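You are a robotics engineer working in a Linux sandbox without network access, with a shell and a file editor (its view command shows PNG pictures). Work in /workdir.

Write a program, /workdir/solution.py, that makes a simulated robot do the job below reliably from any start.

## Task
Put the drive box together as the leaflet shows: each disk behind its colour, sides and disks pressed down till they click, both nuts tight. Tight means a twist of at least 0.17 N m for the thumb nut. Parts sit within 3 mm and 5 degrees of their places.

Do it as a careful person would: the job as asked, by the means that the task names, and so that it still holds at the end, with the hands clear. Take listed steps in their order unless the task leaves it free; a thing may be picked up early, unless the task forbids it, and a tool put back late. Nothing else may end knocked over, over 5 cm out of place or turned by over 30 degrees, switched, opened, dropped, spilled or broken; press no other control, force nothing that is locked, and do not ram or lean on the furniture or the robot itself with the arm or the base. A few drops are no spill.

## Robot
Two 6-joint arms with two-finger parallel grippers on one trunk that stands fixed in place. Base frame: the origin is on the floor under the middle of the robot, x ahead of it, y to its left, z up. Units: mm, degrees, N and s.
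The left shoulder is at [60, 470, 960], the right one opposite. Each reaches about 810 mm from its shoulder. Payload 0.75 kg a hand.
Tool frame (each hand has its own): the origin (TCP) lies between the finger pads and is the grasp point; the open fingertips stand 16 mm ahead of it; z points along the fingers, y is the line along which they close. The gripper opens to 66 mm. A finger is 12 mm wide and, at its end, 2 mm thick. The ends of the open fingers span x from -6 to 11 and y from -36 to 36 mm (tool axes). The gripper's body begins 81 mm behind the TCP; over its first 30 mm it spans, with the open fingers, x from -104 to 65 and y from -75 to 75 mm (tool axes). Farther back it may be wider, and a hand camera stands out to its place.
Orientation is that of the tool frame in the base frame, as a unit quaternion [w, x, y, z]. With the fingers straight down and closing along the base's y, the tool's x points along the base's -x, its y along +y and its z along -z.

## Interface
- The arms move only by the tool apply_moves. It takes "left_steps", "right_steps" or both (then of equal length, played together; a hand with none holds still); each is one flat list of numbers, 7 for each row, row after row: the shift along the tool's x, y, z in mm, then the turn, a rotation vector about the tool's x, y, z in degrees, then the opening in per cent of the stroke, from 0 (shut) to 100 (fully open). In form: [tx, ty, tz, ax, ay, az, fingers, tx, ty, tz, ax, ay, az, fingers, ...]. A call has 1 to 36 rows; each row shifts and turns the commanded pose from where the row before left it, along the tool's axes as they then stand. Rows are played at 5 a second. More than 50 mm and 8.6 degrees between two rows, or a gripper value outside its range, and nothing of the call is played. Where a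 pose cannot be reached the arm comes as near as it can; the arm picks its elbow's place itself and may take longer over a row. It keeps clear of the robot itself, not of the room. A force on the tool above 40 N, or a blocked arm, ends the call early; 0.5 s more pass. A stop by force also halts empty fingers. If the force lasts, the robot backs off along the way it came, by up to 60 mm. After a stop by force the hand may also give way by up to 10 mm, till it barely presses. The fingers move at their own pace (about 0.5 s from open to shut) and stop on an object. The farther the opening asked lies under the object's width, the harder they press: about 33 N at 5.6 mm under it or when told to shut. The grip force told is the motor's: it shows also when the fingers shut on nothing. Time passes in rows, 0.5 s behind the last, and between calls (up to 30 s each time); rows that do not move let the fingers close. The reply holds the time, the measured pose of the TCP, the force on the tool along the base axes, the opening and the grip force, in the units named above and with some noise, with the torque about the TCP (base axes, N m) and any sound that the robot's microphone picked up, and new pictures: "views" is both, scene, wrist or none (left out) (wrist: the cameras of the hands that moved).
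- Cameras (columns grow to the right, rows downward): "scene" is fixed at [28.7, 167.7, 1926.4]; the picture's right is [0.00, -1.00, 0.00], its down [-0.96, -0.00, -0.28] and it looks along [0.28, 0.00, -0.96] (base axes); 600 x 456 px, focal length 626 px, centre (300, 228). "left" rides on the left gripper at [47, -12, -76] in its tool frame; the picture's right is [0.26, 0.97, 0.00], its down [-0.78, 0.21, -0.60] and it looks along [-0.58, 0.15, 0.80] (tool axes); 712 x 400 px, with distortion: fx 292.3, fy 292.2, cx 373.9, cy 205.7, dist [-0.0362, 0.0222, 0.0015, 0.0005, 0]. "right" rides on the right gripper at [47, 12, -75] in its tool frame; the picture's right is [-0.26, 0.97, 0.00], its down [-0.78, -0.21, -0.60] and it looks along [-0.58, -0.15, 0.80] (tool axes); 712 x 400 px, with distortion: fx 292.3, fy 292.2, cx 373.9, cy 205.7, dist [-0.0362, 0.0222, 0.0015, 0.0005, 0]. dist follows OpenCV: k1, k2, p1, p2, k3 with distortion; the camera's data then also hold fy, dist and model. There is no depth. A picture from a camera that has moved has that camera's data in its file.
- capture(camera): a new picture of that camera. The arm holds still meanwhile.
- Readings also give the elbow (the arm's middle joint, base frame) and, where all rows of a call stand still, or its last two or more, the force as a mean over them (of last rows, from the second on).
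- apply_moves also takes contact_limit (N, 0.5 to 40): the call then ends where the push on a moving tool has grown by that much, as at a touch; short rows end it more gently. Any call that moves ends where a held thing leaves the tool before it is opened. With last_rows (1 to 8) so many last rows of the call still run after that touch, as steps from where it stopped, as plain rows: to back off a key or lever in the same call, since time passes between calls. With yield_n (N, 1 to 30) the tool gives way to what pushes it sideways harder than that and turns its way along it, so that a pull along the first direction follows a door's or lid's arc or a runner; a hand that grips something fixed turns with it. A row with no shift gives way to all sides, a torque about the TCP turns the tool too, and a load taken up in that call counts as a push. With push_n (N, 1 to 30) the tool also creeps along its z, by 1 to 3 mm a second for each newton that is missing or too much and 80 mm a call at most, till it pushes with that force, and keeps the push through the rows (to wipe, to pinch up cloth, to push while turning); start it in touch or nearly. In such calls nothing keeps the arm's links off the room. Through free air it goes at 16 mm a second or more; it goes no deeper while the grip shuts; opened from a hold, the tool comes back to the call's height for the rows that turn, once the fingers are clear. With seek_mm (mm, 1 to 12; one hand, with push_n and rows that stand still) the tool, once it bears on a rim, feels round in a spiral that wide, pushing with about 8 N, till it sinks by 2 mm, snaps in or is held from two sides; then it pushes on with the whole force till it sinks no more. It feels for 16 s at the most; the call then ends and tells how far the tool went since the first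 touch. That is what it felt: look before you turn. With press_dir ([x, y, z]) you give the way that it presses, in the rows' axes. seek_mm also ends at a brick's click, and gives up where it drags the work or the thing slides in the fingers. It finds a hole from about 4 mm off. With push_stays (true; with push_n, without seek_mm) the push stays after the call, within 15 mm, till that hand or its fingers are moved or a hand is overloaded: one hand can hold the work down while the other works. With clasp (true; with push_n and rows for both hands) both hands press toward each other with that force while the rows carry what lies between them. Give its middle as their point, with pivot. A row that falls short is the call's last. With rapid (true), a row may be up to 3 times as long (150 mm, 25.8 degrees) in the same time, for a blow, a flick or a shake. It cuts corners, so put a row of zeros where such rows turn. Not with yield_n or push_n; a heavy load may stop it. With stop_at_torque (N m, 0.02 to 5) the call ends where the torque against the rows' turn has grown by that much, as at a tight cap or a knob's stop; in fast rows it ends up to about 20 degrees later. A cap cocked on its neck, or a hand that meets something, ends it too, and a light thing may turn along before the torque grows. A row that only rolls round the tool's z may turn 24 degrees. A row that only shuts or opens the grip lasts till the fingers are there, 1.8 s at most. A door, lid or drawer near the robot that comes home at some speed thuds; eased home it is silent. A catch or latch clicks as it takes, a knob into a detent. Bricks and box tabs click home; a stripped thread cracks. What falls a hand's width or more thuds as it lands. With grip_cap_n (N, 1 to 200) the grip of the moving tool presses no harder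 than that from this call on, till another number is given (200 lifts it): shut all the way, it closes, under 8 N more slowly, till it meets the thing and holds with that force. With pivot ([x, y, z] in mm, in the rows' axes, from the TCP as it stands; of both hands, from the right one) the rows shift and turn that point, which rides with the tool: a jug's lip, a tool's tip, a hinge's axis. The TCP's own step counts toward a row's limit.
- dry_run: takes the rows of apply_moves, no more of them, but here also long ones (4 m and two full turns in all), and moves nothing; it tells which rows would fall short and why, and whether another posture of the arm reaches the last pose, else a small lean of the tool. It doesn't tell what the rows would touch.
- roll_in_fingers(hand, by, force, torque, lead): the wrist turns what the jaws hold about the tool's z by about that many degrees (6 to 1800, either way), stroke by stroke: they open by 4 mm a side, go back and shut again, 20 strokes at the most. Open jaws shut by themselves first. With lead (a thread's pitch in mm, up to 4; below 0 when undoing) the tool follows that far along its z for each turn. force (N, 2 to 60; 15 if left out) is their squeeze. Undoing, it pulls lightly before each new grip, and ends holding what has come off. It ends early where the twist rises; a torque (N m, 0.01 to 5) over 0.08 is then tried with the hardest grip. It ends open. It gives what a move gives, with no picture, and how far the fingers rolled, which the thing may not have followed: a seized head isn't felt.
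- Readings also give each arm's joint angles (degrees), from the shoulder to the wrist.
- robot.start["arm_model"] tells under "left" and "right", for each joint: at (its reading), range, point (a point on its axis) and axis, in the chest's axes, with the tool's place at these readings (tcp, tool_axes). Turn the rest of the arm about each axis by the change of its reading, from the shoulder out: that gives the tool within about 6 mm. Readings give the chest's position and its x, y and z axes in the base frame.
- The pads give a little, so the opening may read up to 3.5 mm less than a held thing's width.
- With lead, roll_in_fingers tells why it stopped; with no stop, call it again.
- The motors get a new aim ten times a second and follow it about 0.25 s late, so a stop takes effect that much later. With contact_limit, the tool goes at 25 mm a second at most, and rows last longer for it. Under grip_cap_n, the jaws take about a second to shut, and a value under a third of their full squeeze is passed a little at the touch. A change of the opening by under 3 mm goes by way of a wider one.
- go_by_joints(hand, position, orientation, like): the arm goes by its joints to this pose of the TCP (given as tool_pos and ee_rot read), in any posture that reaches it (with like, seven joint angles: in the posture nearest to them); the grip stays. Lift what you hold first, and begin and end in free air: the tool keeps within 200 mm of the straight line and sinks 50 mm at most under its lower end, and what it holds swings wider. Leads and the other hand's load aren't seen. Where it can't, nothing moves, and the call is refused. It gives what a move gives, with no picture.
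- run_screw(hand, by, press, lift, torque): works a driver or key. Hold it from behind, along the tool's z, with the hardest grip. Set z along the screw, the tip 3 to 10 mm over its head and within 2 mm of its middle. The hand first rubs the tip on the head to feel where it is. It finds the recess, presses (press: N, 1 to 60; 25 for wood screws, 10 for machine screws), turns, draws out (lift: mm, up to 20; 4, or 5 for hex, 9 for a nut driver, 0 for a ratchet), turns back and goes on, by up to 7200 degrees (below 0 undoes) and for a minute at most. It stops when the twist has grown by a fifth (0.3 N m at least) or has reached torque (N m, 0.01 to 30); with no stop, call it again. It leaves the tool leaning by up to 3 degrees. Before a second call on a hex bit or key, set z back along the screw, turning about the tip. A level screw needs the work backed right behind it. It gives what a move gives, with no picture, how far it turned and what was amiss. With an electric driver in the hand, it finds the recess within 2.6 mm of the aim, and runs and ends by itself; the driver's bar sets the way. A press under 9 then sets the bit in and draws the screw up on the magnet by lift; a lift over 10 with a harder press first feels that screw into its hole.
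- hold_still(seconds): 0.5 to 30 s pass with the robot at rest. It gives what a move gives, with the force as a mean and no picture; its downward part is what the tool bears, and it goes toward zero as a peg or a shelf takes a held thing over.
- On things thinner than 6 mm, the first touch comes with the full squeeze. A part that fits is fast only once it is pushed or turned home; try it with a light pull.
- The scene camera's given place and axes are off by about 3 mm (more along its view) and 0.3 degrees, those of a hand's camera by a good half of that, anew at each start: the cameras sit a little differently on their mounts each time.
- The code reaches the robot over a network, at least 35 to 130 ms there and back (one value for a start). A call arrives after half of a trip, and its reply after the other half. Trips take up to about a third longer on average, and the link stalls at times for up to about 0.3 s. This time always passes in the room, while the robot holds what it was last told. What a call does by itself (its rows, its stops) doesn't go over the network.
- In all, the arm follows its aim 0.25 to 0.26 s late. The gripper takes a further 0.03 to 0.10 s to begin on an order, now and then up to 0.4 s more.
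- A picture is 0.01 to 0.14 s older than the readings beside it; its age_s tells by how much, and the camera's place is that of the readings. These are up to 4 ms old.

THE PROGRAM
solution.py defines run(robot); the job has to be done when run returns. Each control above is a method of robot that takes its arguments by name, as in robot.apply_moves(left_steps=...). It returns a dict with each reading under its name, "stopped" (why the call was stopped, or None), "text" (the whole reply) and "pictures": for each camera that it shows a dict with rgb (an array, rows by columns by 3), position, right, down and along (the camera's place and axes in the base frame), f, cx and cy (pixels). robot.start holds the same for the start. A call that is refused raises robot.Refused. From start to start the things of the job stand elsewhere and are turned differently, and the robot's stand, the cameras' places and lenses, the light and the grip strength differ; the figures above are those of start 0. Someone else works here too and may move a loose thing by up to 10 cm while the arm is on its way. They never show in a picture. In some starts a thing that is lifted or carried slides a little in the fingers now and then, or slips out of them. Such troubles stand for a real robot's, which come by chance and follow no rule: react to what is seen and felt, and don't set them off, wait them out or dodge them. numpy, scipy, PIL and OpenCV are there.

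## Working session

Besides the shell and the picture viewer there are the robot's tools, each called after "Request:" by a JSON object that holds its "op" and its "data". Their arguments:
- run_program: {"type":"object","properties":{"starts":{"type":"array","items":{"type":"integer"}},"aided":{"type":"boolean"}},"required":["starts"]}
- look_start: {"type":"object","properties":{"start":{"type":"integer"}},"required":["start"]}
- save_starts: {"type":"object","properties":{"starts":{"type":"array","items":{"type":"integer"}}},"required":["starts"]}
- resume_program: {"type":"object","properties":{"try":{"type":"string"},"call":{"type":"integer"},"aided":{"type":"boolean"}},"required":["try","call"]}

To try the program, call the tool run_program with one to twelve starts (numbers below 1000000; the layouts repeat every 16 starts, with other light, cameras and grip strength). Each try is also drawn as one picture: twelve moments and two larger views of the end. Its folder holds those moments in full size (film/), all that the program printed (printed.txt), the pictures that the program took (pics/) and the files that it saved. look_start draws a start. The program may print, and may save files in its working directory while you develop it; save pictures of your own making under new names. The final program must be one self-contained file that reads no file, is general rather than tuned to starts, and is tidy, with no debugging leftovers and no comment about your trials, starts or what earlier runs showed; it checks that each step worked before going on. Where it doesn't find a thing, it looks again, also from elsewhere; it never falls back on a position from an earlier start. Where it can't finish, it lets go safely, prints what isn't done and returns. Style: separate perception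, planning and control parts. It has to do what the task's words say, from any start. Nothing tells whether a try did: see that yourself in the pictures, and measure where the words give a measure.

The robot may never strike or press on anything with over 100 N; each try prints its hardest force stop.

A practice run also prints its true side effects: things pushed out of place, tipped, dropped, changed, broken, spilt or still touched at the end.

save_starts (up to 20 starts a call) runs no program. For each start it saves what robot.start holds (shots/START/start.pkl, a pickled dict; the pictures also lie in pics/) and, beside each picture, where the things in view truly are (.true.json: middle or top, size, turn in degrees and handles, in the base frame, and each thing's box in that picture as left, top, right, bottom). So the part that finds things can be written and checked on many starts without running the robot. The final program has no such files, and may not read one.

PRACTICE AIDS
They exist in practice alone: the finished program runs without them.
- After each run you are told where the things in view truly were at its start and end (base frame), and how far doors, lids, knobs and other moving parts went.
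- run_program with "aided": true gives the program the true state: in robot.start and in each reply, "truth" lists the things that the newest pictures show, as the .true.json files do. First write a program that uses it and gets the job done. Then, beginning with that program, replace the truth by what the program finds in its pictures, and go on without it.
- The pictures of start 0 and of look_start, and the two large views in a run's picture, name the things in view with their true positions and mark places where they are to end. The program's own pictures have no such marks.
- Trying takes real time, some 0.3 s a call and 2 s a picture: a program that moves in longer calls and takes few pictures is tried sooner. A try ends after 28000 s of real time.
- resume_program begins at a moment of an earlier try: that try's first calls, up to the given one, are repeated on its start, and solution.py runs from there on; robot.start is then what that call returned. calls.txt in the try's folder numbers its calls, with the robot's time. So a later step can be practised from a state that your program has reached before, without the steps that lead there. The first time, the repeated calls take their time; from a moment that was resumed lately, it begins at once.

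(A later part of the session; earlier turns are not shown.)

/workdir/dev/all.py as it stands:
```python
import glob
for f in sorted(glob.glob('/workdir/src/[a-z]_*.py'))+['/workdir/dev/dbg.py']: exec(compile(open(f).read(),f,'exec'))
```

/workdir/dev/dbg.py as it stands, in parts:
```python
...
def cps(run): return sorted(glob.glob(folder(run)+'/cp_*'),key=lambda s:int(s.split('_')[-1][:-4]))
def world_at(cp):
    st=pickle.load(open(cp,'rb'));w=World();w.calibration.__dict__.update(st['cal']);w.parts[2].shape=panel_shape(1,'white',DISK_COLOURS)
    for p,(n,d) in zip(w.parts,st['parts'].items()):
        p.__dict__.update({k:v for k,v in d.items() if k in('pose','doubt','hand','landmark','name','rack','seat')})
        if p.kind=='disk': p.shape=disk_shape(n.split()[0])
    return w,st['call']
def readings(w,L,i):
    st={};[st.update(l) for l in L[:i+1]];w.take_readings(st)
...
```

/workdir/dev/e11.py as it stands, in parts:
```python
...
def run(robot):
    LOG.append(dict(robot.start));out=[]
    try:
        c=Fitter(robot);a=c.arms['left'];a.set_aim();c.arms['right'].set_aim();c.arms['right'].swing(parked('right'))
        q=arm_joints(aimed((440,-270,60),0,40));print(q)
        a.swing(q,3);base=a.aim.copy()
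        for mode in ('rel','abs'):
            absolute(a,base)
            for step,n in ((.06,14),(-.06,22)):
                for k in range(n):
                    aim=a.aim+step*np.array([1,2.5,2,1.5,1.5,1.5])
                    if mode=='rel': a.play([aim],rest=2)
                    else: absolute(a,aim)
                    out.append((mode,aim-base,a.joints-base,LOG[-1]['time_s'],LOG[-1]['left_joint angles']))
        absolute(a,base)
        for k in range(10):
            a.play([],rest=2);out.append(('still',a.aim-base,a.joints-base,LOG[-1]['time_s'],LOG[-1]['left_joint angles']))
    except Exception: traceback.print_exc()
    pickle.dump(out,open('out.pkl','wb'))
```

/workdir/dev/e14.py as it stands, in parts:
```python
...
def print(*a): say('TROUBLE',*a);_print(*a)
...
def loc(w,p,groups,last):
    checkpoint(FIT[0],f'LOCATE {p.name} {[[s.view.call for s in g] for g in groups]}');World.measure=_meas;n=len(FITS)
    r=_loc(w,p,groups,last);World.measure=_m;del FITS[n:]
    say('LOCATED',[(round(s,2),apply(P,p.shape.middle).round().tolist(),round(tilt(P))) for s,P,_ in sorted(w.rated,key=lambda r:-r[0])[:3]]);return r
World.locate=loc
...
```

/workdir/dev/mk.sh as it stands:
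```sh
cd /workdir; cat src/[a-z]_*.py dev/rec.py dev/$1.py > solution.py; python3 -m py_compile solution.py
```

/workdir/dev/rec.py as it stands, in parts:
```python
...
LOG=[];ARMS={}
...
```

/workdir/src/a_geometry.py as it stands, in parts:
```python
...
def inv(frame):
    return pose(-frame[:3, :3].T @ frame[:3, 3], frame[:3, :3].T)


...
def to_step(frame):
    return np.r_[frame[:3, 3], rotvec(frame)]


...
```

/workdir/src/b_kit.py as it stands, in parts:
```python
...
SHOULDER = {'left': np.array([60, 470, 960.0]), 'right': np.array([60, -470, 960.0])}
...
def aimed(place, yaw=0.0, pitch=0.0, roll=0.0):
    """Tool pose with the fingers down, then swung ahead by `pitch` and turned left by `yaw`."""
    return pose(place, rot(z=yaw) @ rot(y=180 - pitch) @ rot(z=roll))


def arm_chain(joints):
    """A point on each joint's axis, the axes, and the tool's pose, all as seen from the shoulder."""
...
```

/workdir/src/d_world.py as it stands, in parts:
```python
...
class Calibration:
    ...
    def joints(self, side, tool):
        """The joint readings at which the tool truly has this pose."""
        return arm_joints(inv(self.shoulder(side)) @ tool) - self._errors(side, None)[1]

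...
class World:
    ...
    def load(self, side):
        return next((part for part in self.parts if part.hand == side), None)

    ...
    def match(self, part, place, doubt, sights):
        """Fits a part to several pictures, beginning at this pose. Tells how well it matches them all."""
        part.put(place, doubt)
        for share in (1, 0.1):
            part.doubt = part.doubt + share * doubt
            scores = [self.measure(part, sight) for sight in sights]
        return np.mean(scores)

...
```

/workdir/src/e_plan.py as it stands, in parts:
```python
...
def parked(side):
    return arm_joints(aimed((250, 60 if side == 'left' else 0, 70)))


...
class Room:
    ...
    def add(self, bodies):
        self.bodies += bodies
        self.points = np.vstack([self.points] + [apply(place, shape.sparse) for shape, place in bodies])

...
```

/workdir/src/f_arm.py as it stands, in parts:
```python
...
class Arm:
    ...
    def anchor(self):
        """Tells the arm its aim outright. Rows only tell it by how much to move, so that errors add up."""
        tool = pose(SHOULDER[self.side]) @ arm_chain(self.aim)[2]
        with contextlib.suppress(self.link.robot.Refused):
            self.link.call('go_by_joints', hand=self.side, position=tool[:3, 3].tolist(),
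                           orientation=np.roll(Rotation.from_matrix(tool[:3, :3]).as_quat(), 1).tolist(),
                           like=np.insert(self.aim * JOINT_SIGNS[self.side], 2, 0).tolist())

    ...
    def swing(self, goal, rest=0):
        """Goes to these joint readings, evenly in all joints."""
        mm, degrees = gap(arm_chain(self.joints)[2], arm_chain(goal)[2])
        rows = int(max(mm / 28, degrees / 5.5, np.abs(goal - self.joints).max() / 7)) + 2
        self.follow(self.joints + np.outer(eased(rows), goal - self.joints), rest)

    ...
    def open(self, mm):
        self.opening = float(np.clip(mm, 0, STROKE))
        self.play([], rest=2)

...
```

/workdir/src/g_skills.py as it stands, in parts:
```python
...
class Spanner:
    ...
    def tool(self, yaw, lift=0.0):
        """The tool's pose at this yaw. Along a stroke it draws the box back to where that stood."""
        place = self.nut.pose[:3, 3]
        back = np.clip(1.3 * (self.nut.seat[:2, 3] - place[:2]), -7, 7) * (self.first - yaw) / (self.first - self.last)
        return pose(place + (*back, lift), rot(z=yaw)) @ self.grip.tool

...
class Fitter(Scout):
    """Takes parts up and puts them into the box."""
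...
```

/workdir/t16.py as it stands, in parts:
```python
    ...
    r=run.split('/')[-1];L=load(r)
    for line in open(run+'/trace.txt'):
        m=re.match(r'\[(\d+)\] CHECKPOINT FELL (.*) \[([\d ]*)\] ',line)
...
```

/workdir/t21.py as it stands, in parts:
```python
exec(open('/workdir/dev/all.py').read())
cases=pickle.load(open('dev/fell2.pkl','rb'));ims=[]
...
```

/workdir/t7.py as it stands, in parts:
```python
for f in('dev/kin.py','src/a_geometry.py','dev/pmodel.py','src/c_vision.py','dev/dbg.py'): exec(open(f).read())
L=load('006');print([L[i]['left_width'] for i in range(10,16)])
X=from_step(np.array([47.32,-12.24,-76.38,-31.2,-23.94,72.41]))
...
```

Request:
{"op": "run_program", "data": {"starts": [500,501,502,503,504,505,507,509,512,513], "aided": true}}

```text
start 500: the program ran to its end; ended at 1952 s after 975 calls; force stops 0; side effects: none; picture: runs/026_start500/film.png
truly, at the start (base frame, mm): backplane board middle [350.0, 125.0, 764.0], turned -90.0 degrees; fan cassette middle [430.0, -161.0, 802.0], turned -90.0 degrees; dust filter middle [430.0, -101.0, 802.0], turned -90.0 degrees; controller card middle [430.0, -47.0, 802.0], turned -90.0 degrees; drive box lid middle [455.0, 495.0, 760.0], turned -77.0 degrees; front side panel middle [465.0, 327.0, 807.0], turned 0.0 degrees; rear side panel middle [465.0, 278.0, 807.0], turned 0.0 degrees; red disk drive middle [550.0, -119.0, 805.0], turned -90.0 degrees; yellow disk drive middle [550.0, -35.0, 805.0], turned -90.0 degrees; green disk drive middle [550.0, -161.0, 805.0], turned -90.0 degrees; blue disk drive middle [550.0, -77.0, 805.0], turned -90.0 degrees; thumb nut middle [340.0, -50.0, 760.0], turned -90.0 degrees; thumb nut middle [340.0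, -120.0, 760.0], turned -90.0 degrees; drive box base middle [470.0, 125.0, 821.0], turned -90.0 degrees; blue job board middle [455.0, 125.0, 762.0], turned -90.0 degrees
truly, at the end (base frame, mm): fan cassette middle [469.0, 49.0, 824.0], turned -90.0 degrees; controller card middle [508.0, -69.0, 778.0], turned -89.0 degrees; drive box lid middle [469.0, 125.0, 887.0], turned -89.0 degrees; front side panel middle [434.0, 125.0, 821.0], turned -90.0 degrees; rear side panel middle [504.0, 126.0, 821.0], turned -90.0 degrees; thumb nut middle [468.0, 225.0, 887.0], turned 121.0 degrees; thumb nut middle [340.0, -121.0, 760.0], turned -91.0 degrees
front panel, try 1: x
controller, try 1: x
controller, try 2: the controller is not where it was
controller, try 3: the controller is not where it was
controller, try 4: the controller is not where it was
controller, try 5: the controller is not where it was
GIVEN UP controller
left nut, try 1: x
The left nut has borne a twist read as 0.30 N m.
right nut, try 1: x
right nut, try 2: the right nut lies so that no hand can take it
right nut, try 3: the right nut lies so that no hand can take it
right nut, try 4: the right nut lies so that no hand can take it
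right nut, try 5: the right nut lies so that no hand can take it
GIVEN UP right nut
The drive box is put together.

start 501: the program ran to its end; ended at 2645 s after 1304 calls; force stops 0; side effects: none; picture: runs/026_start501/film.png
truly, at the start (base frame, mm): backplane board middle [400.0, 125.0, 764.0], turned -90.0 degrees; fan cassette middle [480.0, -161.0, 802.0], turned -90.0 degrees; dust filter middle [480.0, -101.0, 802.0], turned -90.0 degrees; controller card middle [480.0, -47.0, 802.0], turned -90.0 degrees; drive box lid middle [536.0, 484.0, 761.0], turned 57.0 degrees; front side panel middle [515.0, 327.0, 807.0], turned 0.0 degrees; rear side panel middle [515.0, 278.0, 807.0], turned 0.0 degrees; red disk drive middle [600.0, -119.0, 805.0], turned -90.0 degrees; yellow disk drive middle [600.0, -35.0, 805.0], turned -90.0 degrees; green disk drive middle [600.0, -161.0, 805.0], turned -90.0 degrees; blue disk drive middle [600.0, -77.0, 805.0], turned -90.0 degrees; thumb nut middle [390.0, -50.0, 760.0], turned -90.0 degrees; thumb nut middle [406.0, -117.0, 760.0], turned -175.0 degrees; drive box base middle [520.0, 125.0, 821.0], turned -90.0 degrees; blue job board middle [505.0, 125.0, 762.0], turned -90.0 degrees
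truly, at the end (base frame, mm): fan cassette middle [517.0, 46.0, 824.0], turned -90.0 degrees; controller card middle [341.0, 6.0, 754.0], turned 0.0 degrees; drive box lid middle [517.0, 123.0, 887.0], turned -90.0 degrees; front side panel middle [481.0, 123.0, 821.0], turned -90.0 degrees; rear side panel middle [551.0, 123.0, 821.0], turned -90.0 degrees; thumb nut middle [516.0, 223.0, 887.0], turned -1.0 degrees; thumb nut middle [516.0, 23.0, 887.0], turned 51.0 degrees
front panel, try 1: x
green disk, try 1: x
controller, try 1: x
controller, try 2: the controller lies so that no hand can take it
controller, try 3: the controller lies so that no hand can take it
controller, try 4: the controller lies so that no hand can take it
controller, try 5: the fingers missed the controller
GIVEN UP controller
filter, try 1: x
left nut, try 1: x
The left nut has borne a twist read as 0.31 N m.
right nut, try 1: x
The right nut has borne a twist read as 0.28 N m.
The drive box is put together.

start 502: the program ran to its end; ended at 2810 s after 1532 calls; force stops 0; side effects: store card on the floor; picture: runs/026_start502/film.png
truly, at the start (base frame, mm): backplane board middle [300.0, 125.0, 764.0], turned -90.0 degrees; fan cassette middle [380.0, -161.0, 802.0], turned -90.0 degrees; dust filter middle [380.0, -101.0, 802.0], turned -90.0 degrees; controller card middle [380.0, -47.0, 802.0], turned -90.0 degrees; drive box lid middle [419.0, 505.0, 759.0], turned -56.0 degrees; front side panel middle [415.0, 327.0, 807.0], turned 0.0 degrees; rear side panel middle [415.0, 278.0, 807.0], turned 0.0 degrees; red disk drive middle [500.0, -119.0, 805.0], turned -90.0 degrees; yellow disk drive middle [500.0, -35.0, 805.0], turned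 -90.0 degrees; green disk drive middle [500.0, -161.0, 805.0], turned -90.0 degrees; blue disk drive middle [500.0, -77.0, 805.0], turned -90.0 degrees; thumb nut middle [310.0, -65.0, 760.0], turned -179.0 degrees; thumb nut middle [312.0, -109.0, 760.0], turned -88.0 degrees; drive box base middle [420.0, 125.0, 821.0], turned -90.0 degrees; blue job board middle [405.0, 125.0, 762.0], turned -90.0 degrees; blue staff t-shirt middle [627.0, -366.0, 784.0], its own corners (two of the hem, then the upper outer ends) [[533.0, -373.0, 743.0], [637.0, -347.0, 742.0], [546.0, -494.0, 752.0], [558.0, -306.0, 741.0]], the middle of its top edge [737.0, -397.0, 745.0], 12% lying open
truly, at the end (base frame, mm): backplane board middle [421.0, 132.0, 770.0], turned -90.0 degrees; fan cassette middle [377.0, -218.0, 762.0], turned 90.0 degrees; dust filter middle [439.0, 162.0, 879.0], turned 60.0 degrees; drive box lid middle [421.0, 123.0, 892.0], turned -90.0 degrees; front side panel middle [386.0, 124.0, 821.0], turned -90.0 degrees; rear side panel middle [456.0, 124.0, 821.0], turned -90.0 degrees; thumb nut middle [311.0, -66.0, 760.0], turned -179.0 degrees; thumb nut middle [313.0, -110.0, 760.0], turned -88.0 degrees; blue staff t-shirt middle [627.0, -366.0, 784.0], its own corners (two of the hem, then the upper outer ends) [[533.0, -373.0, 743.0], [637.0, -347.0, 742.0], [546.0, -494.0, 752.0], [558.0, -306.0, 741.0]], the middle of its top edge [737.0, -397.0, 745.0], 12% lying open
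backplane, try 1: x
front panel, try 1: x
blue disk, try 1: x
controller, try 1: x
controller, try 2: the controller lies so that no hand can take it
controller, try 3: the controller is nowhere to be seen
controller, try 4: the controller lies so that no hand can take it
controller, try 5: the controller lies so that no hand can take it
GIVEN UP controller
filter, try 1: x
filter, try 2: the filter sticks in its slot
filter, try 3: the filter sticks in its slot
filter, try 4: the filter sticks in its slot
filter, try 5: the filter sticks in its slot
GIVEN UP filter
fan, try 1: x
fan, try 2: the fan lies so that no hand can take it
fan, try 3: the fan lies so that no hand can take it
fan, try 4: the fan lies so that no hand can take it
fan, try 5: the fan lies so that no hand can take it
GIVEN UP fan
lid, try 1: the lid does not go in
lid, try 2: the lid does not go in
lid, try 3: the lid does not go in
lid, try 4: the lid does not go in
lid, try 5: the lid does not go in
GIVEN UP lid
Stopped: the lid could not be put in.
Not done: lid, left nut, right nut

start 503: the program ran to its end; ended at 2386 s after 1142 calls; force stops 0; side effects: none; picture: runs/026_start503/film.png
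truly, at the start (base frame, mm): backplane board middle [350.0, 125.0, 764.0], turned -90.0 degrees; fan cassette middle [430.0, -161.0, 802.0], turned -90.0 degrees; dust filter middle [430.0, -101.0, 802.0], turned -90.0 degrees; controller card middle [430.0, -47.0, 802.0], turned -90.0 degrees; drive box lid middle [440.0, 428.0, 762.0], turned 5.0 degrees; front side panel middle [465.0, 327.0, 807.0], turned 0.0 degrees; rear side panel middle [465.0, 278.0, 807.0], turned 0.0 degrees; red disk drive middle [550.0, -119.0, 805.0], turned -90.0 degrees; yellow disk drive middle [550.0, -35.0, 805.0], turned -90.0 degrees; green disk drive middle [550.0, -161.0, 805.0], turned -90.0 degrees; blue disk drive middle [550.0, -77.0, 805.0], turned -90.0 degrees; thumb nut middle [352.0, -43.0, 760.0], turned 175.0 degrees; thumb nut middle [340.0, -120.0, 760.0], turned -90.0 degrees; drive box base middle [470.0, 125.0, 821.0], turned -90.0 degrees; blue job board middle [455.0, 125.0, 762.0], turned -90.0 degrees
truly, at the end (base frame, mm): fan cassette middle [404.0, -234.0, 756.0], turned 90.0 degrees; dust filter middle [437.0, -118.0, 802.0], turned -77.0 degrees; drive box lid middle [468.0, 123.0, 887.0], turned -90.0 degrees; front side panel middle [432.0, 124.0, 821.0], turned -90.0 degrees; rear side panel middle [502.0, 124.0, 821.0], turned -90.0 degrees; thumb nut middle [356.0, -45.0, 760.0], turned 175.0 degrees; thumb nut middle [467.0, 24.0, 887.0], turned 157.0 degrees
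blue disk, try 1: x
controller, try 1: x
filter, try 1: x
filter, try 2: the filter lies so that no hand can take it
filter, try 3: the filter lies so that no hand can take it
filter, try 4: the filter lies so that no hand can take it
filter, try 5: the filter lies so that no hand can take it
GIVEN UP filter
fan, try 1: x
fan, try 2: the fan lies so that no hand can take it
fan, try 3: the fan lies so that no hand can take it
fan, try 4: the fan lies so that no hand can take it
fan, try 5: the fan lies so that no hand can take it
GIVEN UP fan
lid, try 1: the lid lies so that no hand can take it
left nut, try 1: x
left nut, try 2: the left nut lies so that no hand can take it
left nut, try 3: the left nut lies so that no hand can take it
left nut, try 4: the left nut lies so that no hand can take it
left nut, try 5: the left nut lies so that no hand can take it
GIVEN UP left nut
right nut, try 1: x
The right nut has borne a twist read as 0.30 N m.
The drive box is put together.

start 504: the program ran to its end; ended at 2427 s after 1179 calls; force stops 0; side effects: none; picture: runs/026_start504/film.png
truly, at the start (base frame, mm): backplane board middle [400.0, 175.0, 764.0], turned -90.0 degrees; fan cassette middle [480.0, -111.0, 802.0], turned -90.0 degrees; dust filter middle [480.0, -51.0, 802.0], turned -90.0 degrees; controller card middle [480.0, 3.0, 802.0], turned -90.0 degrees; drive box lid middle [522.0, 543.0, 760.0], turned -75.0 degrees; front side panel middle [515.0, 377.0, 807.0], turned 0.0 degrees; rear side panel middle [515.0, 328.0, 807.0], turned 0.0 degrees; red disk drive middle [600.0, -69.0, 805.0], turned -90.0 degrees; yellow disk drive middle [600.0, 15.0, 805.0], turned -90.0 degrees; green disk drive middle [600.0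, -111.0, 805.0], turned -90.0 degrees; blue disk drive middle [600.0, -27.0, 805.0], turned -90.0 degrees; thumb nut middle [390.0, 0.0, 760.0], turned -90.0 degrees; thumb nut middle [383.0, -84.0, 760.0], turned 16.0 degrees; drive box base middle [520.0, 175.0, 821.0], turned -90.0 degrees; blue job board middle [505.0, 175.0, 762.0], turned -90.0 degrees
truly, at the end (base frame, mm): fan cassette middle [513.0, 96.0, 824.0], turned -92.0 degrees; drive box lid middle [515.0, 172.0, 887.0], turned -92.0 degrees; front side panel middle [480.0, 173.0, 821.0], turned -92.0 degrees; rear side panel middle [550.0, 171.0, 821.0], turned -92.0 degrees; thumb nut middle [519.0, 272.0, 887.0], turned -112.0 degrees; thumb nut middle [511.0, 72.0, 887.0], turned 30.0 degrees
backplane, try 1: x
blue disk, try 1: the right arm was stopped: stopped in row 11 (right hand): the held thing left the tool; the commanded pose is now the measured one
controller, try 1: x
filter, try 1: x
fan, try 1: x
lid, try 1: the lid lies so that no hand can take it
left nut, try 1: x
left nut, try 2: the left nut lies so that no hand can take it
The left nut has borne a twist read as 0.30 N m.
right nut, try 1: x
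The right nut has borne a twist read as 0.28 N m.
The drive box is put together.

start 505: the program ran to its end; ended at 1820 s after 932 calls; force stops 0; side effects: none; picture: runs/026_start505/film.png
truly, at the start (base frame, mm): backplane board middle [350.0, 175.0, 764.0], turned -90.0 degrees; fan cassette middle [430.0, -111.0, 802.0], turned -90.0 degrees; dust filter middle [430.0, -51.0, 802.0], turned -90.0 degrees; controller card middle [430.0, 3.0, 802.0], turned -90.0 degrees; drive box lid middle [434.0, 545.0, 759.0], turned -20.0 degrees; front side panel middle [465.0, 377.0, 807.0], turned 0.0 degrees; rear side panel middle [465.0, 328.0, 807.0], turned 0.0 degrees; red disk drive middle [550.0, -69.0, 805.0], turned -90.0 degrees; yellow disk drive middle [550.0, 15.0, 805.0], turned -90.0 degrees; green disk drive middle [550.0, -111.0, 805.0], turned -90.0 degrees; blue disk drive middle [550.0, -27.0, 805.0], turned -90.0 degrees; thumb nut middle [340.0, 0.0, 760.0], turned -90.0 degrees; thumb nut middle [354.0, -66.0, 760.0], turned 29.0 degrees; drive box base middle [470.0, 175.0, 821.0], turned -90.0 degrees; blue job board middle [455.0, 175.0, 762.0], turned -90.0 degrees; blue staff t-shirt middle [677.0, -315.0, 784.0], its own corners (two of the hem, then the upper outer ends) [[583.0, -323.0, 743.0], [687.0, -297.0, 742.0], [596.0, -444.0, 752.0], [608.0, -256.0, 741.0]], the middle of its top edge [787.0, -347.0, 745.0], 12% lying open
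truly, at the end (base frame, mm): drive box lid middle [468.0, 174.0, 887.0], turned -91.0 degrees; front side panel middle [433.0, 175.0, 821.0], turned -91.0 degrees; thumb nut middle [469.0, 274.0, 887.0], turned 6.0 degrees; thumb nut middle [467.0, 74.0, 887.0], turned 31.0 degrees
front panel, try 1: x
filter, try 1: x
left nut, try 1: x
left nut, try 2: the right arm was stopped: stopped in row 22 (right hand): the arm was blocked (hand on the robot's body); the commanded pose is now the measured one
left nut, try 3: the right arm was stopped: out of reach
The left nut has borne a twist read as 0.30 N m.
right nut, try 1: x
right nut, try 2: the right arm was stopped: stopped in row 26 (right hand): the arm was blocked (hand on the robot's body); the commanded pose is now the measured one
right nut, try 3: the right arm was stopped: out of reach
The right nut has borne a twist read as 0.28 N m.
The drive box is put together.

start 507: the program ran to its end; ended at 3327 s after 1514 calls; force stops 2, the hardest at 46 N; side effects: none; picture: runs/026_start507/film.png
truly, at the start (base frame, mm): backplane board middle [250.0, 125.0, 764.0], turned -90.0 degrees; fan cassette middle [330.0, -161.0, 802.0], turned -90.0 degrees; dust filter middle [330.0, -101.0, 802.0], turned -90.0 degrees; controller card middle [330.0, -47.0, 802.0], turned -90.0 degrees; drive box lid middle [301.0, 470.0, 762.0], turned -9.0 degrees; front side panel middle [365.0, 327.0, 807.0], turned 0.0 degrees; rear side panel middle [365.0, 278.0, 807.0], turned 0.0 degrees; red disk drive middle [450.0, -119.0, 805.0], turned -90.0 degrees; yellow disk drive middle [450.0, -35.0, 805.0], turned -90.0 degrees; green disk drive middle [450.0, -161.0, 805.0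], turned -90.0 degrees; blue disk drive middle [450.0, -77.0, 805.0], turned -90.0 degrees; thumb nut middle [249.0, -66.0, 760.0], turned 61.0 degrees; thumb nut middle [240.0, -120.0, 760.0], turned -90.0 degrees; drive box base middle [370.0, 125.0, 821.0], turned -90.0 degrees; blue job board middle [355.0, 125.0, 762.0], turned -90.0 degrees; drive box leaflet middle [657.0, 76.0, 873.0], turned -94.0 degrees
truly, at the end (base frame, mm): fan cassette middle [331.0, -134.0, 804.0], turned -90.0 degrees; dust filter middle [332.0, -97.0, 802.0], turned -90.0 degrees; controller card middle [338.0, -27.0, 773.0], turned 90.0 degrees; drive box lid middle [371.0, 125.0, 887.0], turned -90.0 degrees; front side panel middle [336.0, 126.0, 821.0], turned -90.0 degrees; red disk drive middle [452.0, -100.0, 813.0], turned -90.0 degrees; blue disk drive middle [452.0, -73.0, 805.0], turned -90.0 degrees; thumb nut middle [267.0, -85.0, 760.0], turned 14.0 degrees; thumb nut middle [257.0, -112.0, 763.0], turned -64.0 degrees; blue staff t-shirt middle [577.0, -366.0, 784.0], its own corners (two of the hem, then the upper outer ends) [[483.0, -373.0, 743.0], [587.0, -347.0, 742.0], [496.0, -494.0, 752.0], [508.0, -306.0, 741.0]], the middle of its top edge [687.0, -397.0, 745.0], 12% lying open
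arm was stopped: stopped in row 6 (left hand): the held thing left the tool; the commanded pose is now the measured one
red disk, try 1: x
red disk, try 2: the red disk lies so that no hand can take it
red disk, try 3: the red disk lies so that no hand can take it
red disk, try 4: the red disk lies so that no hand can take it
red disk, try 5: the red disk lies so that no hand can take it
GIVEN UP red disk
yellow disk, try 1: the left arm was stopped: stopped in row 10 (left hand): the held thing left the tool; the commanded pose is now the measured one
green disk, try 1: x
blue disk, try 1: the right arm was stopped: stopped in row 1 (right hand): the force on the tool passed its limit at 46 N (the readings are from after the stop); the commanded pose is now the measured one
blue disk, try 2: the fingers missed the blue disk
blue disk, try 3: the blue disk lies so that no hand can take it
blue disk, try 4: the right arm was stopped: stopped in row 4 (right hand): the force on the tool passed its limit at 41 N (the readings are from after the stop); the commanded pose is now the measured one
blue disk, try 5: the blue disk lies so that no hand can take it
GIVEN UP blue disk
controller, try 1: x
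controller, try 2: the controller is nowhere to be seen
controller, try 3: the controller is nowhere to be seen
controller, try 4: the controller is nowhere to be seen
controller, try 5: the controller is nowhere to be seen
GIVEN UP controller
filter, try 1: the fingers missed the filter
filter, try 2: the fingers missed the filter
filter, try 3: the fingers missed the filter
filter, try 4: the fingers missed the filter
filter, try 5: the fingers missed the filter
GIVEN UP filter
fan, try 1: x
fan, try 2: the right arm was stopped: out of reach
fan, try 3: the right arm was stopped: out of reach
fan, try 4: the right arm was stopped: out of reach
fan, try 5: the right arm was stopped: out of reach
GIVEN UP fan
left nut, try 1: x
left nut, try 2: the right arm was stopped: out of reach
left nut, try 3: the right arm was stopped: out of reach
left nut, try 4: the right arm was stopped: out of reach
left nut, try 5: the right arm was stopped: out of reach
GIVEN UP left nut
right nut, try 1: x
right nut, try 2: the right arm was stopped: out of reach
right nut, try 3: the right arm was stopped: out of reach
right nut, try 4: the right arm was stopped: out of reach
right nut, try 5: the right arm was stopped: out of reach
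GIVEN UP right nut
The drive box is put together.

start 509: the program ran to its end; ended at 2602 s after 1227 calls; force stops 0; side effects: none; picture: runs/026_start509/film.png
truly, at the start (base frame, mm): backplane board middle [350.0, 225.0, 764.0], turned -90.0 degrees; fan cassette middle [430.0, -61.0, 802.0], turned -90.0 degrees; dust filter middle [430.0, -1.0, 802.0], turned -90.0 degrees; controller card middle [430.0, 53.0, 802.0], turned -90.0 degrees; drive box lid middle [455.0, 590.0, 760.0], turned 56.0 degrees; front side panel middle [465.0, 427.0, 807.0], turned 0.0 degrees; rear side panel middle [465.0, 378.0, 807.0], turned 0.0 degrees; red disk drive middle [550.0, -19.0, 805.0], turned -90.0 degrees; yellow disk drive middle [550.0, 65.0, 805.0], turned -90.0 degrees; green disk drive middle [550.0, -61.0, 805.0], turned -90.0 degrees; blue disk drive middle [550.0, 23.0, 805.0], turned -90.0 degrees; thumb nut middle [325.0, 66.0, 760.0], turned 6.0 degrees; thumb nut middle [340.0, -20.0, 760.0], turned -90.0 degrees; drive box base middle [470.0, 225.0, 821.0], turned -90.0 degrees; blue job board middle [455.0, 225.0, 762.0], turned -90.0 degrees; drive box leaflet middle [776.0, 236.0, 873.0], turned -88.0 degrees
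truly, at the end (base frame, mm): fan cassette middle [470.0, 148.0, 824.0], turned -90.0 degrees; controller card middle [389.0, 44.0, 769.0], turned 45.0 degrees; drive box lid middle [470.0, 224.0, 887.0], turned -90.0 degrees; front side panel middle [435.0, 225.0, 821.0], turned -90.0 degrees; rear side panel middle [505.0, 225.0, 821.0], turned -90.0 degrees; yellow disk drive middle [566.0, 91.0, 773.0], turned 90.0 degrees; thumb nut middle [469.0, 125.0, 887.0], turned -26.0 degrees; thumb nut middle [470.0, 325.0, 887.0], turned 103.0 degrees; drive box base middle [470.0, 225.0, 821.0], turned -90.0 degrees; blue job board middle [455.0, 225.0, 762.0], turned -90.0 degrees
backplane, try 1: x
rear panel, try 1: x
yellow disk, try 1: x
yellow disk, try 2: the yellow disk lies so that no hand can take it
yellow disk, try 3: the yellow disk lies so that no hand can take it
yellow disk, try 4: the yellow disk lies so that no hand can take it
yellow disk, try 5: the yellow disk lies so that no hand can take it
GIVEN UP yellow disk
blue disk, try 1: the left arm was stopped: stopped in row 11 (left hand): the held thing left the tool; the commanded pose is now the measured one
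controller, try 1: x
controller, try 2: the controller is nowhere to be seen
filter, try 1: x
left nut, try 1: the left nut is not where it was
left nut, try 2: x
The left nut has borne a twist read as 0.28 N m.
right nut, try 1: x
right nut, try 2: the left arm was stopped: out of reach
right nut, try 3: the left arm was stopped: out of reach
The right nut has borne a twist read as 0.28 N m.
The drive box is put together.

start 512: the program ran to its end; ended at 511 s after 226 calls; force stops 0; side effects: none; picture: runs/026_start512/film.png
truly, at the start (base frame, mm): backplane board middle [300.0, 225.0, 764.0], turned -90.0 degrees; fan cassette middle [380.0, -61.0, 802.0], turned -90.0 degrees; dust filter middle [380.0, -1.0, 802.0], turned -90.0 degrees; controller card middle [380.0, 53.0, 802.0], turned -90.0 degrees; drive box lid middle [415.0, 505.0, 762.0], turned 0.0 degrees; front side panel middle [415.0, 427.0, 807.0], turned 0.0 degrees; rear side panel middle [415.0, 378.0, 807.0], turned 0.0 degrees; red disk drive middle [500.0, -19.0, 805.0], turned -90.0 degrees; yellow disk drive middle [500.0, 65.0, 805.0], turned -90.0 degrees; green disk drive middle [500.0, -61.0, 805.0], turned -90.0 degrees; blue disk drive middle [500.0, 23.0, 805.0], turned -90.0 degrees; thumb nut middle [310.0, 68.0, 760.0], turned -86.0 degrees; thumb nut middle [290.0, -20.0, 760.0], turned -90.0 degrees; drive box base middle [420.0, 225.0, 821.0], turned -90.0 degrees; blue job board middle [405.0, 225.0, 762.0], turned -90.0 degrees; blue staff t-shirt middle [627.0, -266.0, 784.0], its own corners (two of the hem, then the upper outer ends) [[533.0, -273.0, 743.0], [637.0, -247.0, 742.0], [546.0, -394.0, 752.0], [558.0, -206.0, 741.0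]], the middle of its top edge [737.0, -297.0, 745.0], 12% lying open
truly, at the end (base frame, mm): backplane board middle [420.0, 233.0, 770.0], turned -90.0 degrees; fan cassette middle [380.0, -61.0, 802.0], turned -90.0 degrees; dust filter middle [380.0, -1.0, 802.0], turned -90.0 degrees; controller card middle [380.0, 52.0, 802.0], turned -90.0 degrees; drive box lid middle [415.0, 505.0, 762.0], turned 0.0 degrees; front side panel middle [415.0, 427.0, 807.0], turned 0.0 degrees; rear side panel middle [373.0, 376.0, 796.0], turned 0.0 degrees; red disk drive middle [500.0, -19.0, 805.0], turned -90.0 degrees; yellow disk drive middle [500.0, 65.0, 805.0], turned -90.0 degrees; green disk drive middle [500.0, -61.0, 805.0], turned -90.0 degrees; blue disk drive middle [500.0, 23.0, 805.0], turned -90.0 degrees; thumb nut middle [310.0, 68.0, 760.0], turned -86.0 degrees; thumb nut middle [290.0, -20.0, 760.0], turned -90.0 degrees; drive box base middle [420.0, 225.0, 821.0], turned -90.0 degrees; blue job board middle [405.0, 225.0, 762.0], turned -90.0 degrees
rear panel, try 1: x
rear panel, try 2: the rear panel is not where it was
rear panel, try 3: the rear panel is not where it was
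rear panel, try 4: the rear panel is not where it was
rear panel, try 5: there is no free way for the left arm
GIVEN UP rear panel
Stopped: the rear panel could not be put in.
Not done: rear panel, front panel, yellow disk, blue disk, red disk, green disk, controller, filter, fan, lid, left nut, right nut

start 513: the program ran to its end; ended at 1791 s after 959 calls; force stops 0; side effects: none; picture: runs/026_start513/film.png
truly, at the start (base frame, mm): backplane board middle [300.0, 125.0, 764.0], turned -90.0 degrees; fan cassette middle [380.0, -161.0, 802.0], turned -90.0 degrees; dust filter middle [380.0, -101.0, 802.0], turned -90.0 degrees; controller card middle [380.0, -47.0, 802.0], turned -90.0 degrees; drive box lid middle [498.0, 421.0, 762.0], turned 14.0 degrees; front side panel middle [415.0, 327.0, 807.0], turned 0.0 degrees; rear side panel middle [415.0, 278.0, 807.0], turned 0.0 degrees; red disk drive middle [500.0, -119.0, 805.0], turned -90.0 degrees; yellow disk drive middle [500.0, -35.0, 805.0], turned -90.0 degrees; green disk drive middle [500.0, -161.0, 805.0], turned -90.0 degrees; blue disk drive middle [500.0, -77.0, 805.0], turned -90.0 degrees; thumb nut middle [290.0, -50.0, 760.0], turned -90.0 degrees; thumb nut middle [290.0, -120.0, 760.0], turned -90.0 degrees; drive box base middle [420.0, 125.0, 821.0], turned -90.0 degrees; blue job board middle [405.0, 125.0, 762.0], turned -90.0 degrees; drive box leaflet middle [715.0, 105.0, 873.0], turned -100.0 degrees
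truly, at the end (base frame, mm): fan cassette middle [420.0, 49.0, 824.0], turned -90.0 degrees; drive box lid middle [420.0, 126.0, 887.0], turned -90.0 degrees; front side panel middle [385.0, 125.0, 821.0], turned -90.0 degrees; thumb nut middle [255.0, -75.0, 760.0], turned -32.0 degrees; thumb nut middle [308.0, -106.0, 763.0], turned -66.0 degrees; blue staff t-shirt middle [627.0, -366.0, 784.0], its own corners (two of the hem, then the upper outer ends) [[533.0, -373.0, 743.0], [637.0, -347.0, 742.0], [546.0, -494.0, 752.0], [558.0, -306.0, 741.0]], the middle of its top edge [737.0, -397.0, 745.0], 12% lying open
rear panel, try 1: x
green disk, try 1: x
controller, try 1: x
filter, try 1: x
filter, try 2: the filter lies so that no hand can take it
lid, try 1: x
left nut, try 1: x
left nut, try 2: the right arm was stopped: out of reach
left nut, try 3: the right arm was stopped: out of reach
left nut, try 4: the right arm was stopped: out of reach
left nut, try 5: the right arm was stopped: out of reach
GIVEN UP left nut
right nut, try 1: x
right nut, try 2: the right arm was stopped: out of reach
right nut, try 3: the right arm was stopped: out of reach
right nut, try 4: the right arm was stopped: out of reach
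right nut, try 5: the right arm was stopped: out of reach
GIVEN UP right nut
The drive box is put together.
```

```bash
cd /workdir && cat > dev/loc.py <<'E'
exec(open('/workdir/dev/all.py').read())
import re
for run in sorted(glob.glob(f'/workdir/runs/{sys.argv[1]}_start*')):
    L=load(run.split('/')[-1]);T=open(run+'/trace.txt').read().split('\n');seen=set()
    B=next(np.array((*t['centre'][:2],752)) for t in L[0]['truth'] if t['name']=='drive box base')
    for a,b in zip(T,T[1:]):
        m=re.match(r'\[(\d+)\] CHECKPOINT LOCATE (.*?) \[',a)
        if m and m[2] not in seen:
            seen.add(m[2]);i=int(m[1]);key=m[2].split()[-1 if 'nut' in m[2] else 0]
            tr={(*(np.array(t['centre'])-B).astype(int).tolist(),t['tilt']) for l in L[i-12:i+1] for t in l.get('truth',[]) if key in t['name'] and 'job' not in t['name'] and 'shirt' not in t['name'] and t['centre'][2]<880}
            nxt=[x.split('] ',1)[1].replace(m[2],'').replace('TROUBLE , try ','').replace('  ',' ')[:34] for x in T if re.match(r'\[\d+\] (TAKE|HANDOVER|TROUBLE) '+m[2],x) and int(x[1:x.index(']')])>=i][:3]
            print(run[-3:],i,m[2],str(tr).replace(', ',' '),'|',b.split('LOCATED')[-1].replace('.0','')[:58],'|',';'.join(nxt))
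E
python3 dev/loc.py 026
```

```text
500 138 front panel {(-5 183 71 25)} |  [(np.float64(0.74) [-6 184 72] 27) (np.float64(0.38) [-6  | TAKE left Grip 0 15 7.2
500 421 controller {(38 -194 26 90)} |  [(np.float64(0.37) [34 -195 28] 91) (np.float64(0.33) [41 | TAKE right Grip 80 80 2.0;TROUBLE try 2: the is not where it;TAKE right Grip 80 80 2.0
500 705 left nut {(-116 -139 8 180) (-130 -245 8 0)} |  [(np.float64(0.79) [-116 -139 8] 180) (np.float64(0.75) [ | TAKE right Grip 180 0 24.0;HANDOVER right
500 871 right nut {(-130 -246 8 0)} |  [] | TROUBLE try 2: the lies so that no;TROUBLE try 3: the lies so that no;TROUBLE try 4: the lies so that no
501 135 front panel {(-4 190 79 18)} |  [(np.float64(0.76) [-5 190 80] 18) (np.float64(0.41) [-5  | TAKE left Grip 0 15 7.2
501 476 controller {(48 -209 25 87)} |  [(np.float64(0.41) [48 -215 27] 94) (np.float64(0.3) [50  | TROUBLE try 2: the lies so that no;TROUBLE try 3: the lies so that no;TROUBLE try 4: the lies so that no
501 705 filter {(-47 -168 19 90)} |  [(np.float64(0.54) [-46 -169 19] 88) (np.float64(0.52) [- | TAKE right RimGrip 0.0 201 21.5;HANDOVER right
501 879 left nut {(-100 -203 8 180) (-114 -242 8 0)} |  [] | TAKE right Grip 180 0 24.0;HANDOVER right
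501 1054 right nut {(-81 -244 8 180)} |  [] | TAKE right Grip 180 0 24.0;HANDOVER right
502 80 backplane {(-115 7 16 0)} |  [(np.float64(0.62) [-114 8 16] 0) (np.float64(0.61) [-115 | TAKE left Grip 0 0 8
502 182 front panel {(-6 180 77 26)} |  [(np.float64(0.7) [-6 181 77] 27) (np.float64(0.39) [-6 1 | TAKE left Grip 0 15 7.2
502 398 blue disk {(86 -202 60 14)} |  [(np.float64(0.68) [87 -202 63] 15) (np.float64(0.66) [87 | TAKE right Grip 60 60 9.7;HANDOVER right
502 487 controller {(-18 -172 19 88)} |  [] | TROUBLE try 2: the lies so that no;TROUBLE try 3: the is nowhere to b;TROUBLE try 4: the lies so that no
502 826 filter {(-23 -206 29 92)} |  [(np.float64(0.6) [-24 -206 29] 92) (np.float64(0.58) [-2 | TAKE right RimGrip 0.0 180 21.5;HANDOVER right;TROUBLE try 2: the sticks in its s
502 970 fan {(-43 -341 10 107)} |  [(np.float64(0.71) [-44 -341 11] 107) (np.float64(0.67) [ | TROUBLE try 2: the lies so that no;TROUBLE try 3: the lies so that no;TROUBLE try 4: the lies so that no
503 304 blue disk {(86 -202 56 21)} |  [(np.float64(0.68) [87 -202 59] 21) (np.float64(0.66) [88 | TAKE right Grip 60 60 9.7;HANDOVER right
503 390 controller {(-40 -191 55 26)} |  [] | TAKE right Grip 50 50 2.0;HANDOVER right;HANDOVER left
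503 523 filter {(-30 -256 49 14)} |  [(np.float64(0.68) [-29 -256 49] 13) (np.float64(0.66) [- | TROUBLE try 2: the lies so that no;TROUBLE try 3: the lies so that no;TROUBLE try 4: the lies so that no
503 658 fan {(-66 -358 4 100)} |  [(np.float64(0.67) [-66 -358 5] 100) (np.float64(0.66) [- | TROUBLE try 2: the lies so that no;TROUBLE try 3: the lies so that no;TROUBLE try 4: the lies so that no
503 826 left nut {(-114 -170 8 0) (-130 -245 8 0)} |  [] | TROUBLE try 2: the lies so that no;TROUBLE try 3: the lies so that no;TROUBLE try 4: the lies so that no
503 952 right nut {(-114 -170 8 0) (-141 -224 11 90)} |  [] | TAKE right Grip 105 0 24.0;HANDOVER right
504 311 blue disk {(99 -202 58 35)} |  [(np.float64(0.74) [101 -201 60] 35) (np.float64(0.72) [1 | TAKE right Grip 85 85 9.7;HANDOVER right
504 398 controller {(-40 -179 21 63)} |  [(np.float64(0.43) [-43 -178 22] 61) (np.float64(0.37) [- | TAKE right RimGrip 0.0 221 26.8;HANDOVER right;HANDOVER left
504 514 filter {(-40 -253 55 35)} |  [(np.float64(0.77) [-40 -253 54] 145) (np.float64(0.75) [ | TAKE right RimGrip 0.0 20 6.0;HANDOVER right
504 603 fan {(-42 -237 23 90)} |  [(np.float64(0.63) [-42 -236 24] 90) (np.float64(0.61) [- | TAKE right RimGrip 0.0 201 33.5;HANDOVER right
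504 730 left nut {(-137 -259 8 0) (-93 -164 8 180)} |  [] | TROUBLE try 2: the lies so that no;TAKE right Grip -165 0 24.0;HANDOVER right
504 1016 right nut {(-144 -259 8 0)} |  [(np.float64(0.95) [-144 -259 8] 0) (np.float64(0.7) [-14 | TAKE left Grip 16 16 24.0
505 405 filter {(57 -223 35 90)} |  [(np.float64(0.64) [57 -223 35] 90) (np.float64(0.64) [57 | TAKE right RimGrip 0.0 20 6.0;HANDOVER right
505 570 left nut {(-158 -146 8 180) (-116 -241 8 0)} |  [(np.float64(0.86) [-158 -145 8] 180) (np.float64(0.82) [ | TAKE right Grip 180 0 24.0;HANDOVER right;TROUBLE try 2: the right arm was s
505 757 right nut {(-89 -246 8 180)} |  [] | TAKE right Grip 180 0 24.0;HANDOVER right;TROUBLE try 2: the right arm was s
507 106 rear panel {(-10 152 71 11)} |  [(np.float64(0.72) [-11 152 71] 11) (np.float64(0.71) [-1 | TAKE left Grip 0 15 7.2
507 213 red disk {(80 -232 62 17)} |  [(np.float64(0.78) [81 -230 65] 16) (np.float64(0.78) [80 | TROUBLE try 2: the lies so that no;TROUBLE try 3: the lies so that no;TROUBLE try 4: the lies so that no
507 403 green disk {(103 -286 56 51)} |  [(np.float64(0.63) [105 -286 58] 51) (np.float64(0.61) [1 | TAKE right Grip 65 65 9.7;HANDOVER right
507 494 blue disk {(81 -199 53 4)} |  [(np.float64(0.81) [80 -199 56] 5)] | TAKE right RimGrip 0.0 120 18.5;TROUBLE try 2: the fingers missed ;TROUBLE try 3: the lies so that no
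507 574 controller {(-40 -203 44 24)} |  [] | TROUBLE try 2: the is nowhere to b;TROUBLE try 3: the is nowhere to b;TROUBLE try 4: the is nowhere to b
507 1158 fan {(-39 -259 52 38)} |  [] | TAKE right RimGrip 0.0 41 14.5;TROUBLE try 2: the right arm was s;TAKE right RimGrip 0.0 41 14.5
509 125 rear panel {(-12 136 73 32)} |  [(np.float64(0.7) [-12 136 73] 32) (np.float64(0.41) [-12 | TAKE left Grip 0 15 7.2
509 270 yellow disk {(96 -135 22 106)} |  [(np.float64(0.49) [99 -134 20] 105) (np.float64(0.49) [9 | TROUBLE try 2: the lies so that no;TROUBLE try 3: the lies so that no;TROUBLE try 4: the lies so that no
509 506 controller {(-82 -186 12 96)} |  [] | TROUBLE try 2: the is nowhere to b
509 729 filter {(56 -243 55 123)} |  [(np.float64(0.69) [56 -242 56] 123) (np.float64(0.69) [5 | TAKE right RimGrip 0.0 20 6.0;HANDOVER right
509 915 left nut {(-118 -233 11 90) (-142 -164 9 37)} |  [(np.float64(0.92) [-118 -233 12] 90) (np.float64(0.65) [ | TAKE right Grip -90 0 24.0;HANDOVER right
509 1101 right nut {(-148 -155 8 0)} |  [(np.float64(0.95) [-148 -154 8] 0) (np.float64(0.7) [-14 | TAKE left Grip 0 0 24.0
512 105 rear panel {(-5 172 71 25)} |  [(np.float64(0.34) [-3 172 72] 155) (np.float64(0.33) [-6 | TAKE left RimGrip 0.0 140 15.3;TROUBLE try 2: the is not where it;TAKE left RimGrip 0.0 140 15.3
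513 107 rear panel {(0 125 81 27)} |  [(np.float64(0.6) [-1 127 82] 30) (np.float64(0.47) [-2 1 | TAKE left Grip 10 25 7.2
513 316 green disk {(79 -263 60 31)} |  [(np.float64(0.69) [78 -262 62] 31) (np.float64(0.68) [78 | TAKE right RimGrip 0.0 81 13.3;HANDOVER right;HANDOVER left
513 480 controller {(-100 -182 15 85)} |  [(np.float64(0.41) [-100 -182 15] 85) (np.float64(0.39) [ | TAKE right RimGrip 0.0 140 9.2;HANDOVER right
513 565 filter {(17 -227 47 106)} |  [(np.float64(0.44) [194 -158 31] 88) (np.float64(0.41) [1 | TROUBLE try 2: the lies so that no;TAKE right RimGrip 0.0 0 6.0;HANDOVER right
513 728 lid {(84 295 10 0)} |  [(np.float64(0.7) [83 296 11] 0) (np.float64(0.58) [83 29 | TAKE left Grip 0 0 15
```

```bash
cd /workdir && sed -i 's/\[(round(s,2),apply/[(round(float(s),2),apply/' dev/e14.py && cat > t25.py <<'E'
exec(open('/workdir/dev/all.py').read())
import re
for run in ('026_start505','026_start507','026_start509','026_start513'):
    L=load(run);w,_=world_at(cps(run)[-1]);seen=[]
    for i,l in enumerate(L):
        if 'out of reach' in l.get('text','') or 'body' in str(l.get('stopped')):
            readings(w,L,i);s='left' if np.abs(np.subtract(l['left_joint angles'],next(x for x in L[i-1::-1] if 'left_width' in x)['left_joint angles'])).max()>2 else 'right'
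            q=w.joints[s]
            if any(np.abs(q-x).max()<6 for x in seen): continue
            seen.append(q);pts,_,tool=arm_chain(q)
            m=re.search(r'[^\n]*out of reach[^\n]*',l['text'])
            print(run[-3:],i,s,q.round(),'elbow',(pts[2]+SHOULDER[s]).round(),'wrist',(pts[3]+SHOULDER[s]).round(),'tcp',(tool[:3,3]+SHOULDER[s]).round(),m[0][-150:] if m else l['stopped'][:10])
E
python3 t25.py
```

```text
505 593 right [ 61.  50.  72.  72.  76. -21.] elbow [ 188. -235. 1109.] wrist [310. -11. 952.] tcp [154.  86. 875.] stopped in
505 600 right [62. 47. 70. 58. 72. -8.] elbow [ 180. -240. 1122.] wrist [303.  -4. 985.] tcp [165.  80. 868.] right hand out of reach, approached as far as the arm can: row 4 (row 4: the arm would meet the robot's body; short by 21.0 mm and 7.0 degrees)
505 798 right [ 60.  42.  90.  74.  82. -16.] elbow [ 185. -257. 1141.] wrist [297. -66. 939.] tcp [125.  17. 879.] right hand out of reach, approached as far as the arm can: row 26 (row 26: the arm would meet the robot's body; short by 16.0 mm and 8.0 degrees)
505 805 right [61. 34. 90. 45. 71.  6.] elbow [ 164. -280. 1176.] wrist [ 284.  -62. 1008.] tcp [158. -15. 861.] right hand out of reach, approached as far as the arm can: row 6 (row 6: the arm would meet the robot's body; short by 8.0 mm and 3.0 degrees)
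507 1181 right [ 87.  32. 100. -52.  74. -32.] elbow [  72. -260. 1182.] wrist [ 85. -40. 980.] tcp [233. -87. 855.] right hand out of reach, approached as far as the arm can: row 22 (row 22: the arm would meet the robot's body; short by 4.0 mm and 7.0 degrees)
507 1213 right [ 88.  32. 101. -52.  75. -39.] elbow [  66. -262. 1184.] wrist [ 73. -42. 980.] tcp [224. -90. 859.] right hand out of reach, approached as far as the arm can: row 23 (row 23: the arm would meet the robot's body; short by 4.0 mm and 6.0 degrees)
507 1343 right [100.   9. 131. -53.  45. 117.] elbow [  41. -365. 1247.] wrist [   8. -174. 1018.] tcp [ 114. -129.  855.] right hand out of reach, approached as far as the arm can: row 2 (row 2: the arm would meet the robot's body; short by 10.0 mm and 0.0 degrees)
507 1446 right [ 99.  15. 121. -52.  45. 111.] elbow [  40. -335. 1234.] wrist [   9. -130. 1018.] tcp [112. -78. 855.] right hand out of reach, approached as far as the arm can: row 3 (row 3: the arm would meet the robot's body; short by 9.0 mm and 0.0 degrees)
509 1063 left [ -88.   23.  110.   47.   51. -113.] elbow [  65.  300. 1214.] wrist [  72.   81. 1010.] tcp [186.  63. 847.] left hand out of reach, approached as far as the arm can: row 3 (row 3: the arm would meet the robot's body; short by 4.0 mm and 0.0 degrees)
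513 789 right [ 90.  18. 116. -49.  46. 113.] elbow [  59. -323. 1228.] wrist [  58. -106. 1020.] tcp [166. -70. 856.] right hand out of reach, approached as far as the arm can: row 2 (row 2: the arm would meet the robot's body; short by 17.0 mm and 0.0 degrees)
513 891 right [ 90.  12. 126. -51.  45. 119.] elbow [  61. -350. 1241.] wrist [  63. -149. 1019.] tcp [ 172. -121.  855.] right hand out of reach, approached as far as the arm can: row 2 (row 2: the arm would meet the robot's body; short by 16.0 mm and 0.0 degrees)
```

```bash
cd /workdir && cat > dev/e15.py <<'E'

import re
def run(robot):
    LOG.append(dict(robot.start));c=Fitter(robot);out=[]
    for a in c.arms.values(): a.anchor();a.swing(parked(a.side),rest=2)
    for side,s in (('right',1),('left',-1)):
      a=c.arms[side]
      for y in (-330,-270,-210,-150,-90,0) if s>0 else (-270,-210,-150,0):
        for z,pitch in ((790,0),(880,0),(900,60),(1000,80),(1100,90),(1220,100),(1340,110)):
            path=[aimed(np.array((x,s*y,z))-SHOULDER[side],s*70,pitch) for x in range(330,-20,-10)]
            P=[arm_chain(a.aim)[2]]+path
            rows=[[*to_step(inv(u)@v),100] for u,v in zip(P,P[1:])]
            try: t=robot.dry_run(**{side+'_steps':np.ravel(rows).tolist()})['text']
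            except Exception as e: t=repr(e)
            out.append((side,y,z,path,t))
    pickle.dump(out,open('probe.pkl','wb'))
E
sh dev/mk.sh e15
```

```text
(no output)
```

Request:
{"op": "run_program", "data": {"starts": [11], "aided": true}}

```text
start 11: the program ran to its end; ended at 15 s after 74 calls; force stops 0; side effects: none; picture: runs/027_start11/film.png
truly, at the start (base frame, mm): backplane board middle [250.0, 125.0, 764.0], turned -90.0 degrees; fan cassette middle [330.0, -161.0, 802.0], turned -90.0 degrees; dust filter middle [330.0, -101.0, 802.0], turned -90.0 degrees; controller card middle [330.0, -47.0, 802.0], turned -90.0 degrees; drive box lid middle [301.0, 470.0, 762.0], turned -9.0 degrees; front side panel middle [365.0, 327.0, 807.0], turned 0.0 degrees; rear side panel middle [365.0, 278.0, 807.0], turned 0.0 degrees; red disk drive middle [450.0, -119.0, 805.0], turned -90.0 degrees; yellow disk drive middle [450.0, -35.0, 805.0], turned -90.0 degrees; green disk drive middle [450.0, -161.0, 805.0], turned -90.0 degrees; blue disk drive middle [450.0, -77.0, 805.0], turned -90.0 degrees; thumb nut middle [249.0, -66.0, 760.0], turned 61.0 degrees; thumb nut middle [240.0, -120.0, 760.0], turned -90.0 degrees; drive box base middle [370.0, 125.0, 821.0], turned -90.0 degrees; blue job board middle [355.0, 125.0, 762.0], turned -90.0 degrees; drive box leaflet middle [657.0, 76.0, 873.0], turned -94.0 degrees
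truly, at the end (base frame, mm): backplane board middle [250.0, 125.0, 764.0], turned -90.0 degrees; fan cassette middle [330.0, -161.0, 802.0], turned -90.0 degrees; dust filter middle [330.0, -101.0, 802.0], turned -90.0 degrees; controller card middle [330.0, -47.0, 802.0], turned -90.0 degrees; drive box lid middle [301.0, 470.0, 762.0], turned -9.0 degrees; front side panel middle [365.0, 327.0, 807.0], turned 0.0 degrees; rear side panel middle [365.0, 278.0, 807.0], turned 0.0 degrees; red disk drive middle [450.0, -119.0, 805.0], turned -90.0 degrees; yellow disk drive middle [450.0, -35.0, 805.0], turned -90.0 degrees; green disk drive middle [450.0, -161.0, 805.0], turned -90.0 degrees; blue disk drive middle [450.0, -77.0, 805.0], turned -90.0 degrees; thumb nut middle [249.0, -66.0, 760.0], turned 61.0 degrees; thumb nut middle [240.0, -120.0, 760.0], turned -90.0 degrees; blue staff t-shirt middle [577.0, -366.0, 784.0], its own corners (two of the hem, then the upper outer ends) [[483.0, -373.0, 743.0], [587.0, -347.0, 742.0], [496.0, -494.0, 752.0], [508.0, -306.0, 741.0]], the middle of its top edge [687.0, -397.0, 745.0], 12% lying open
```

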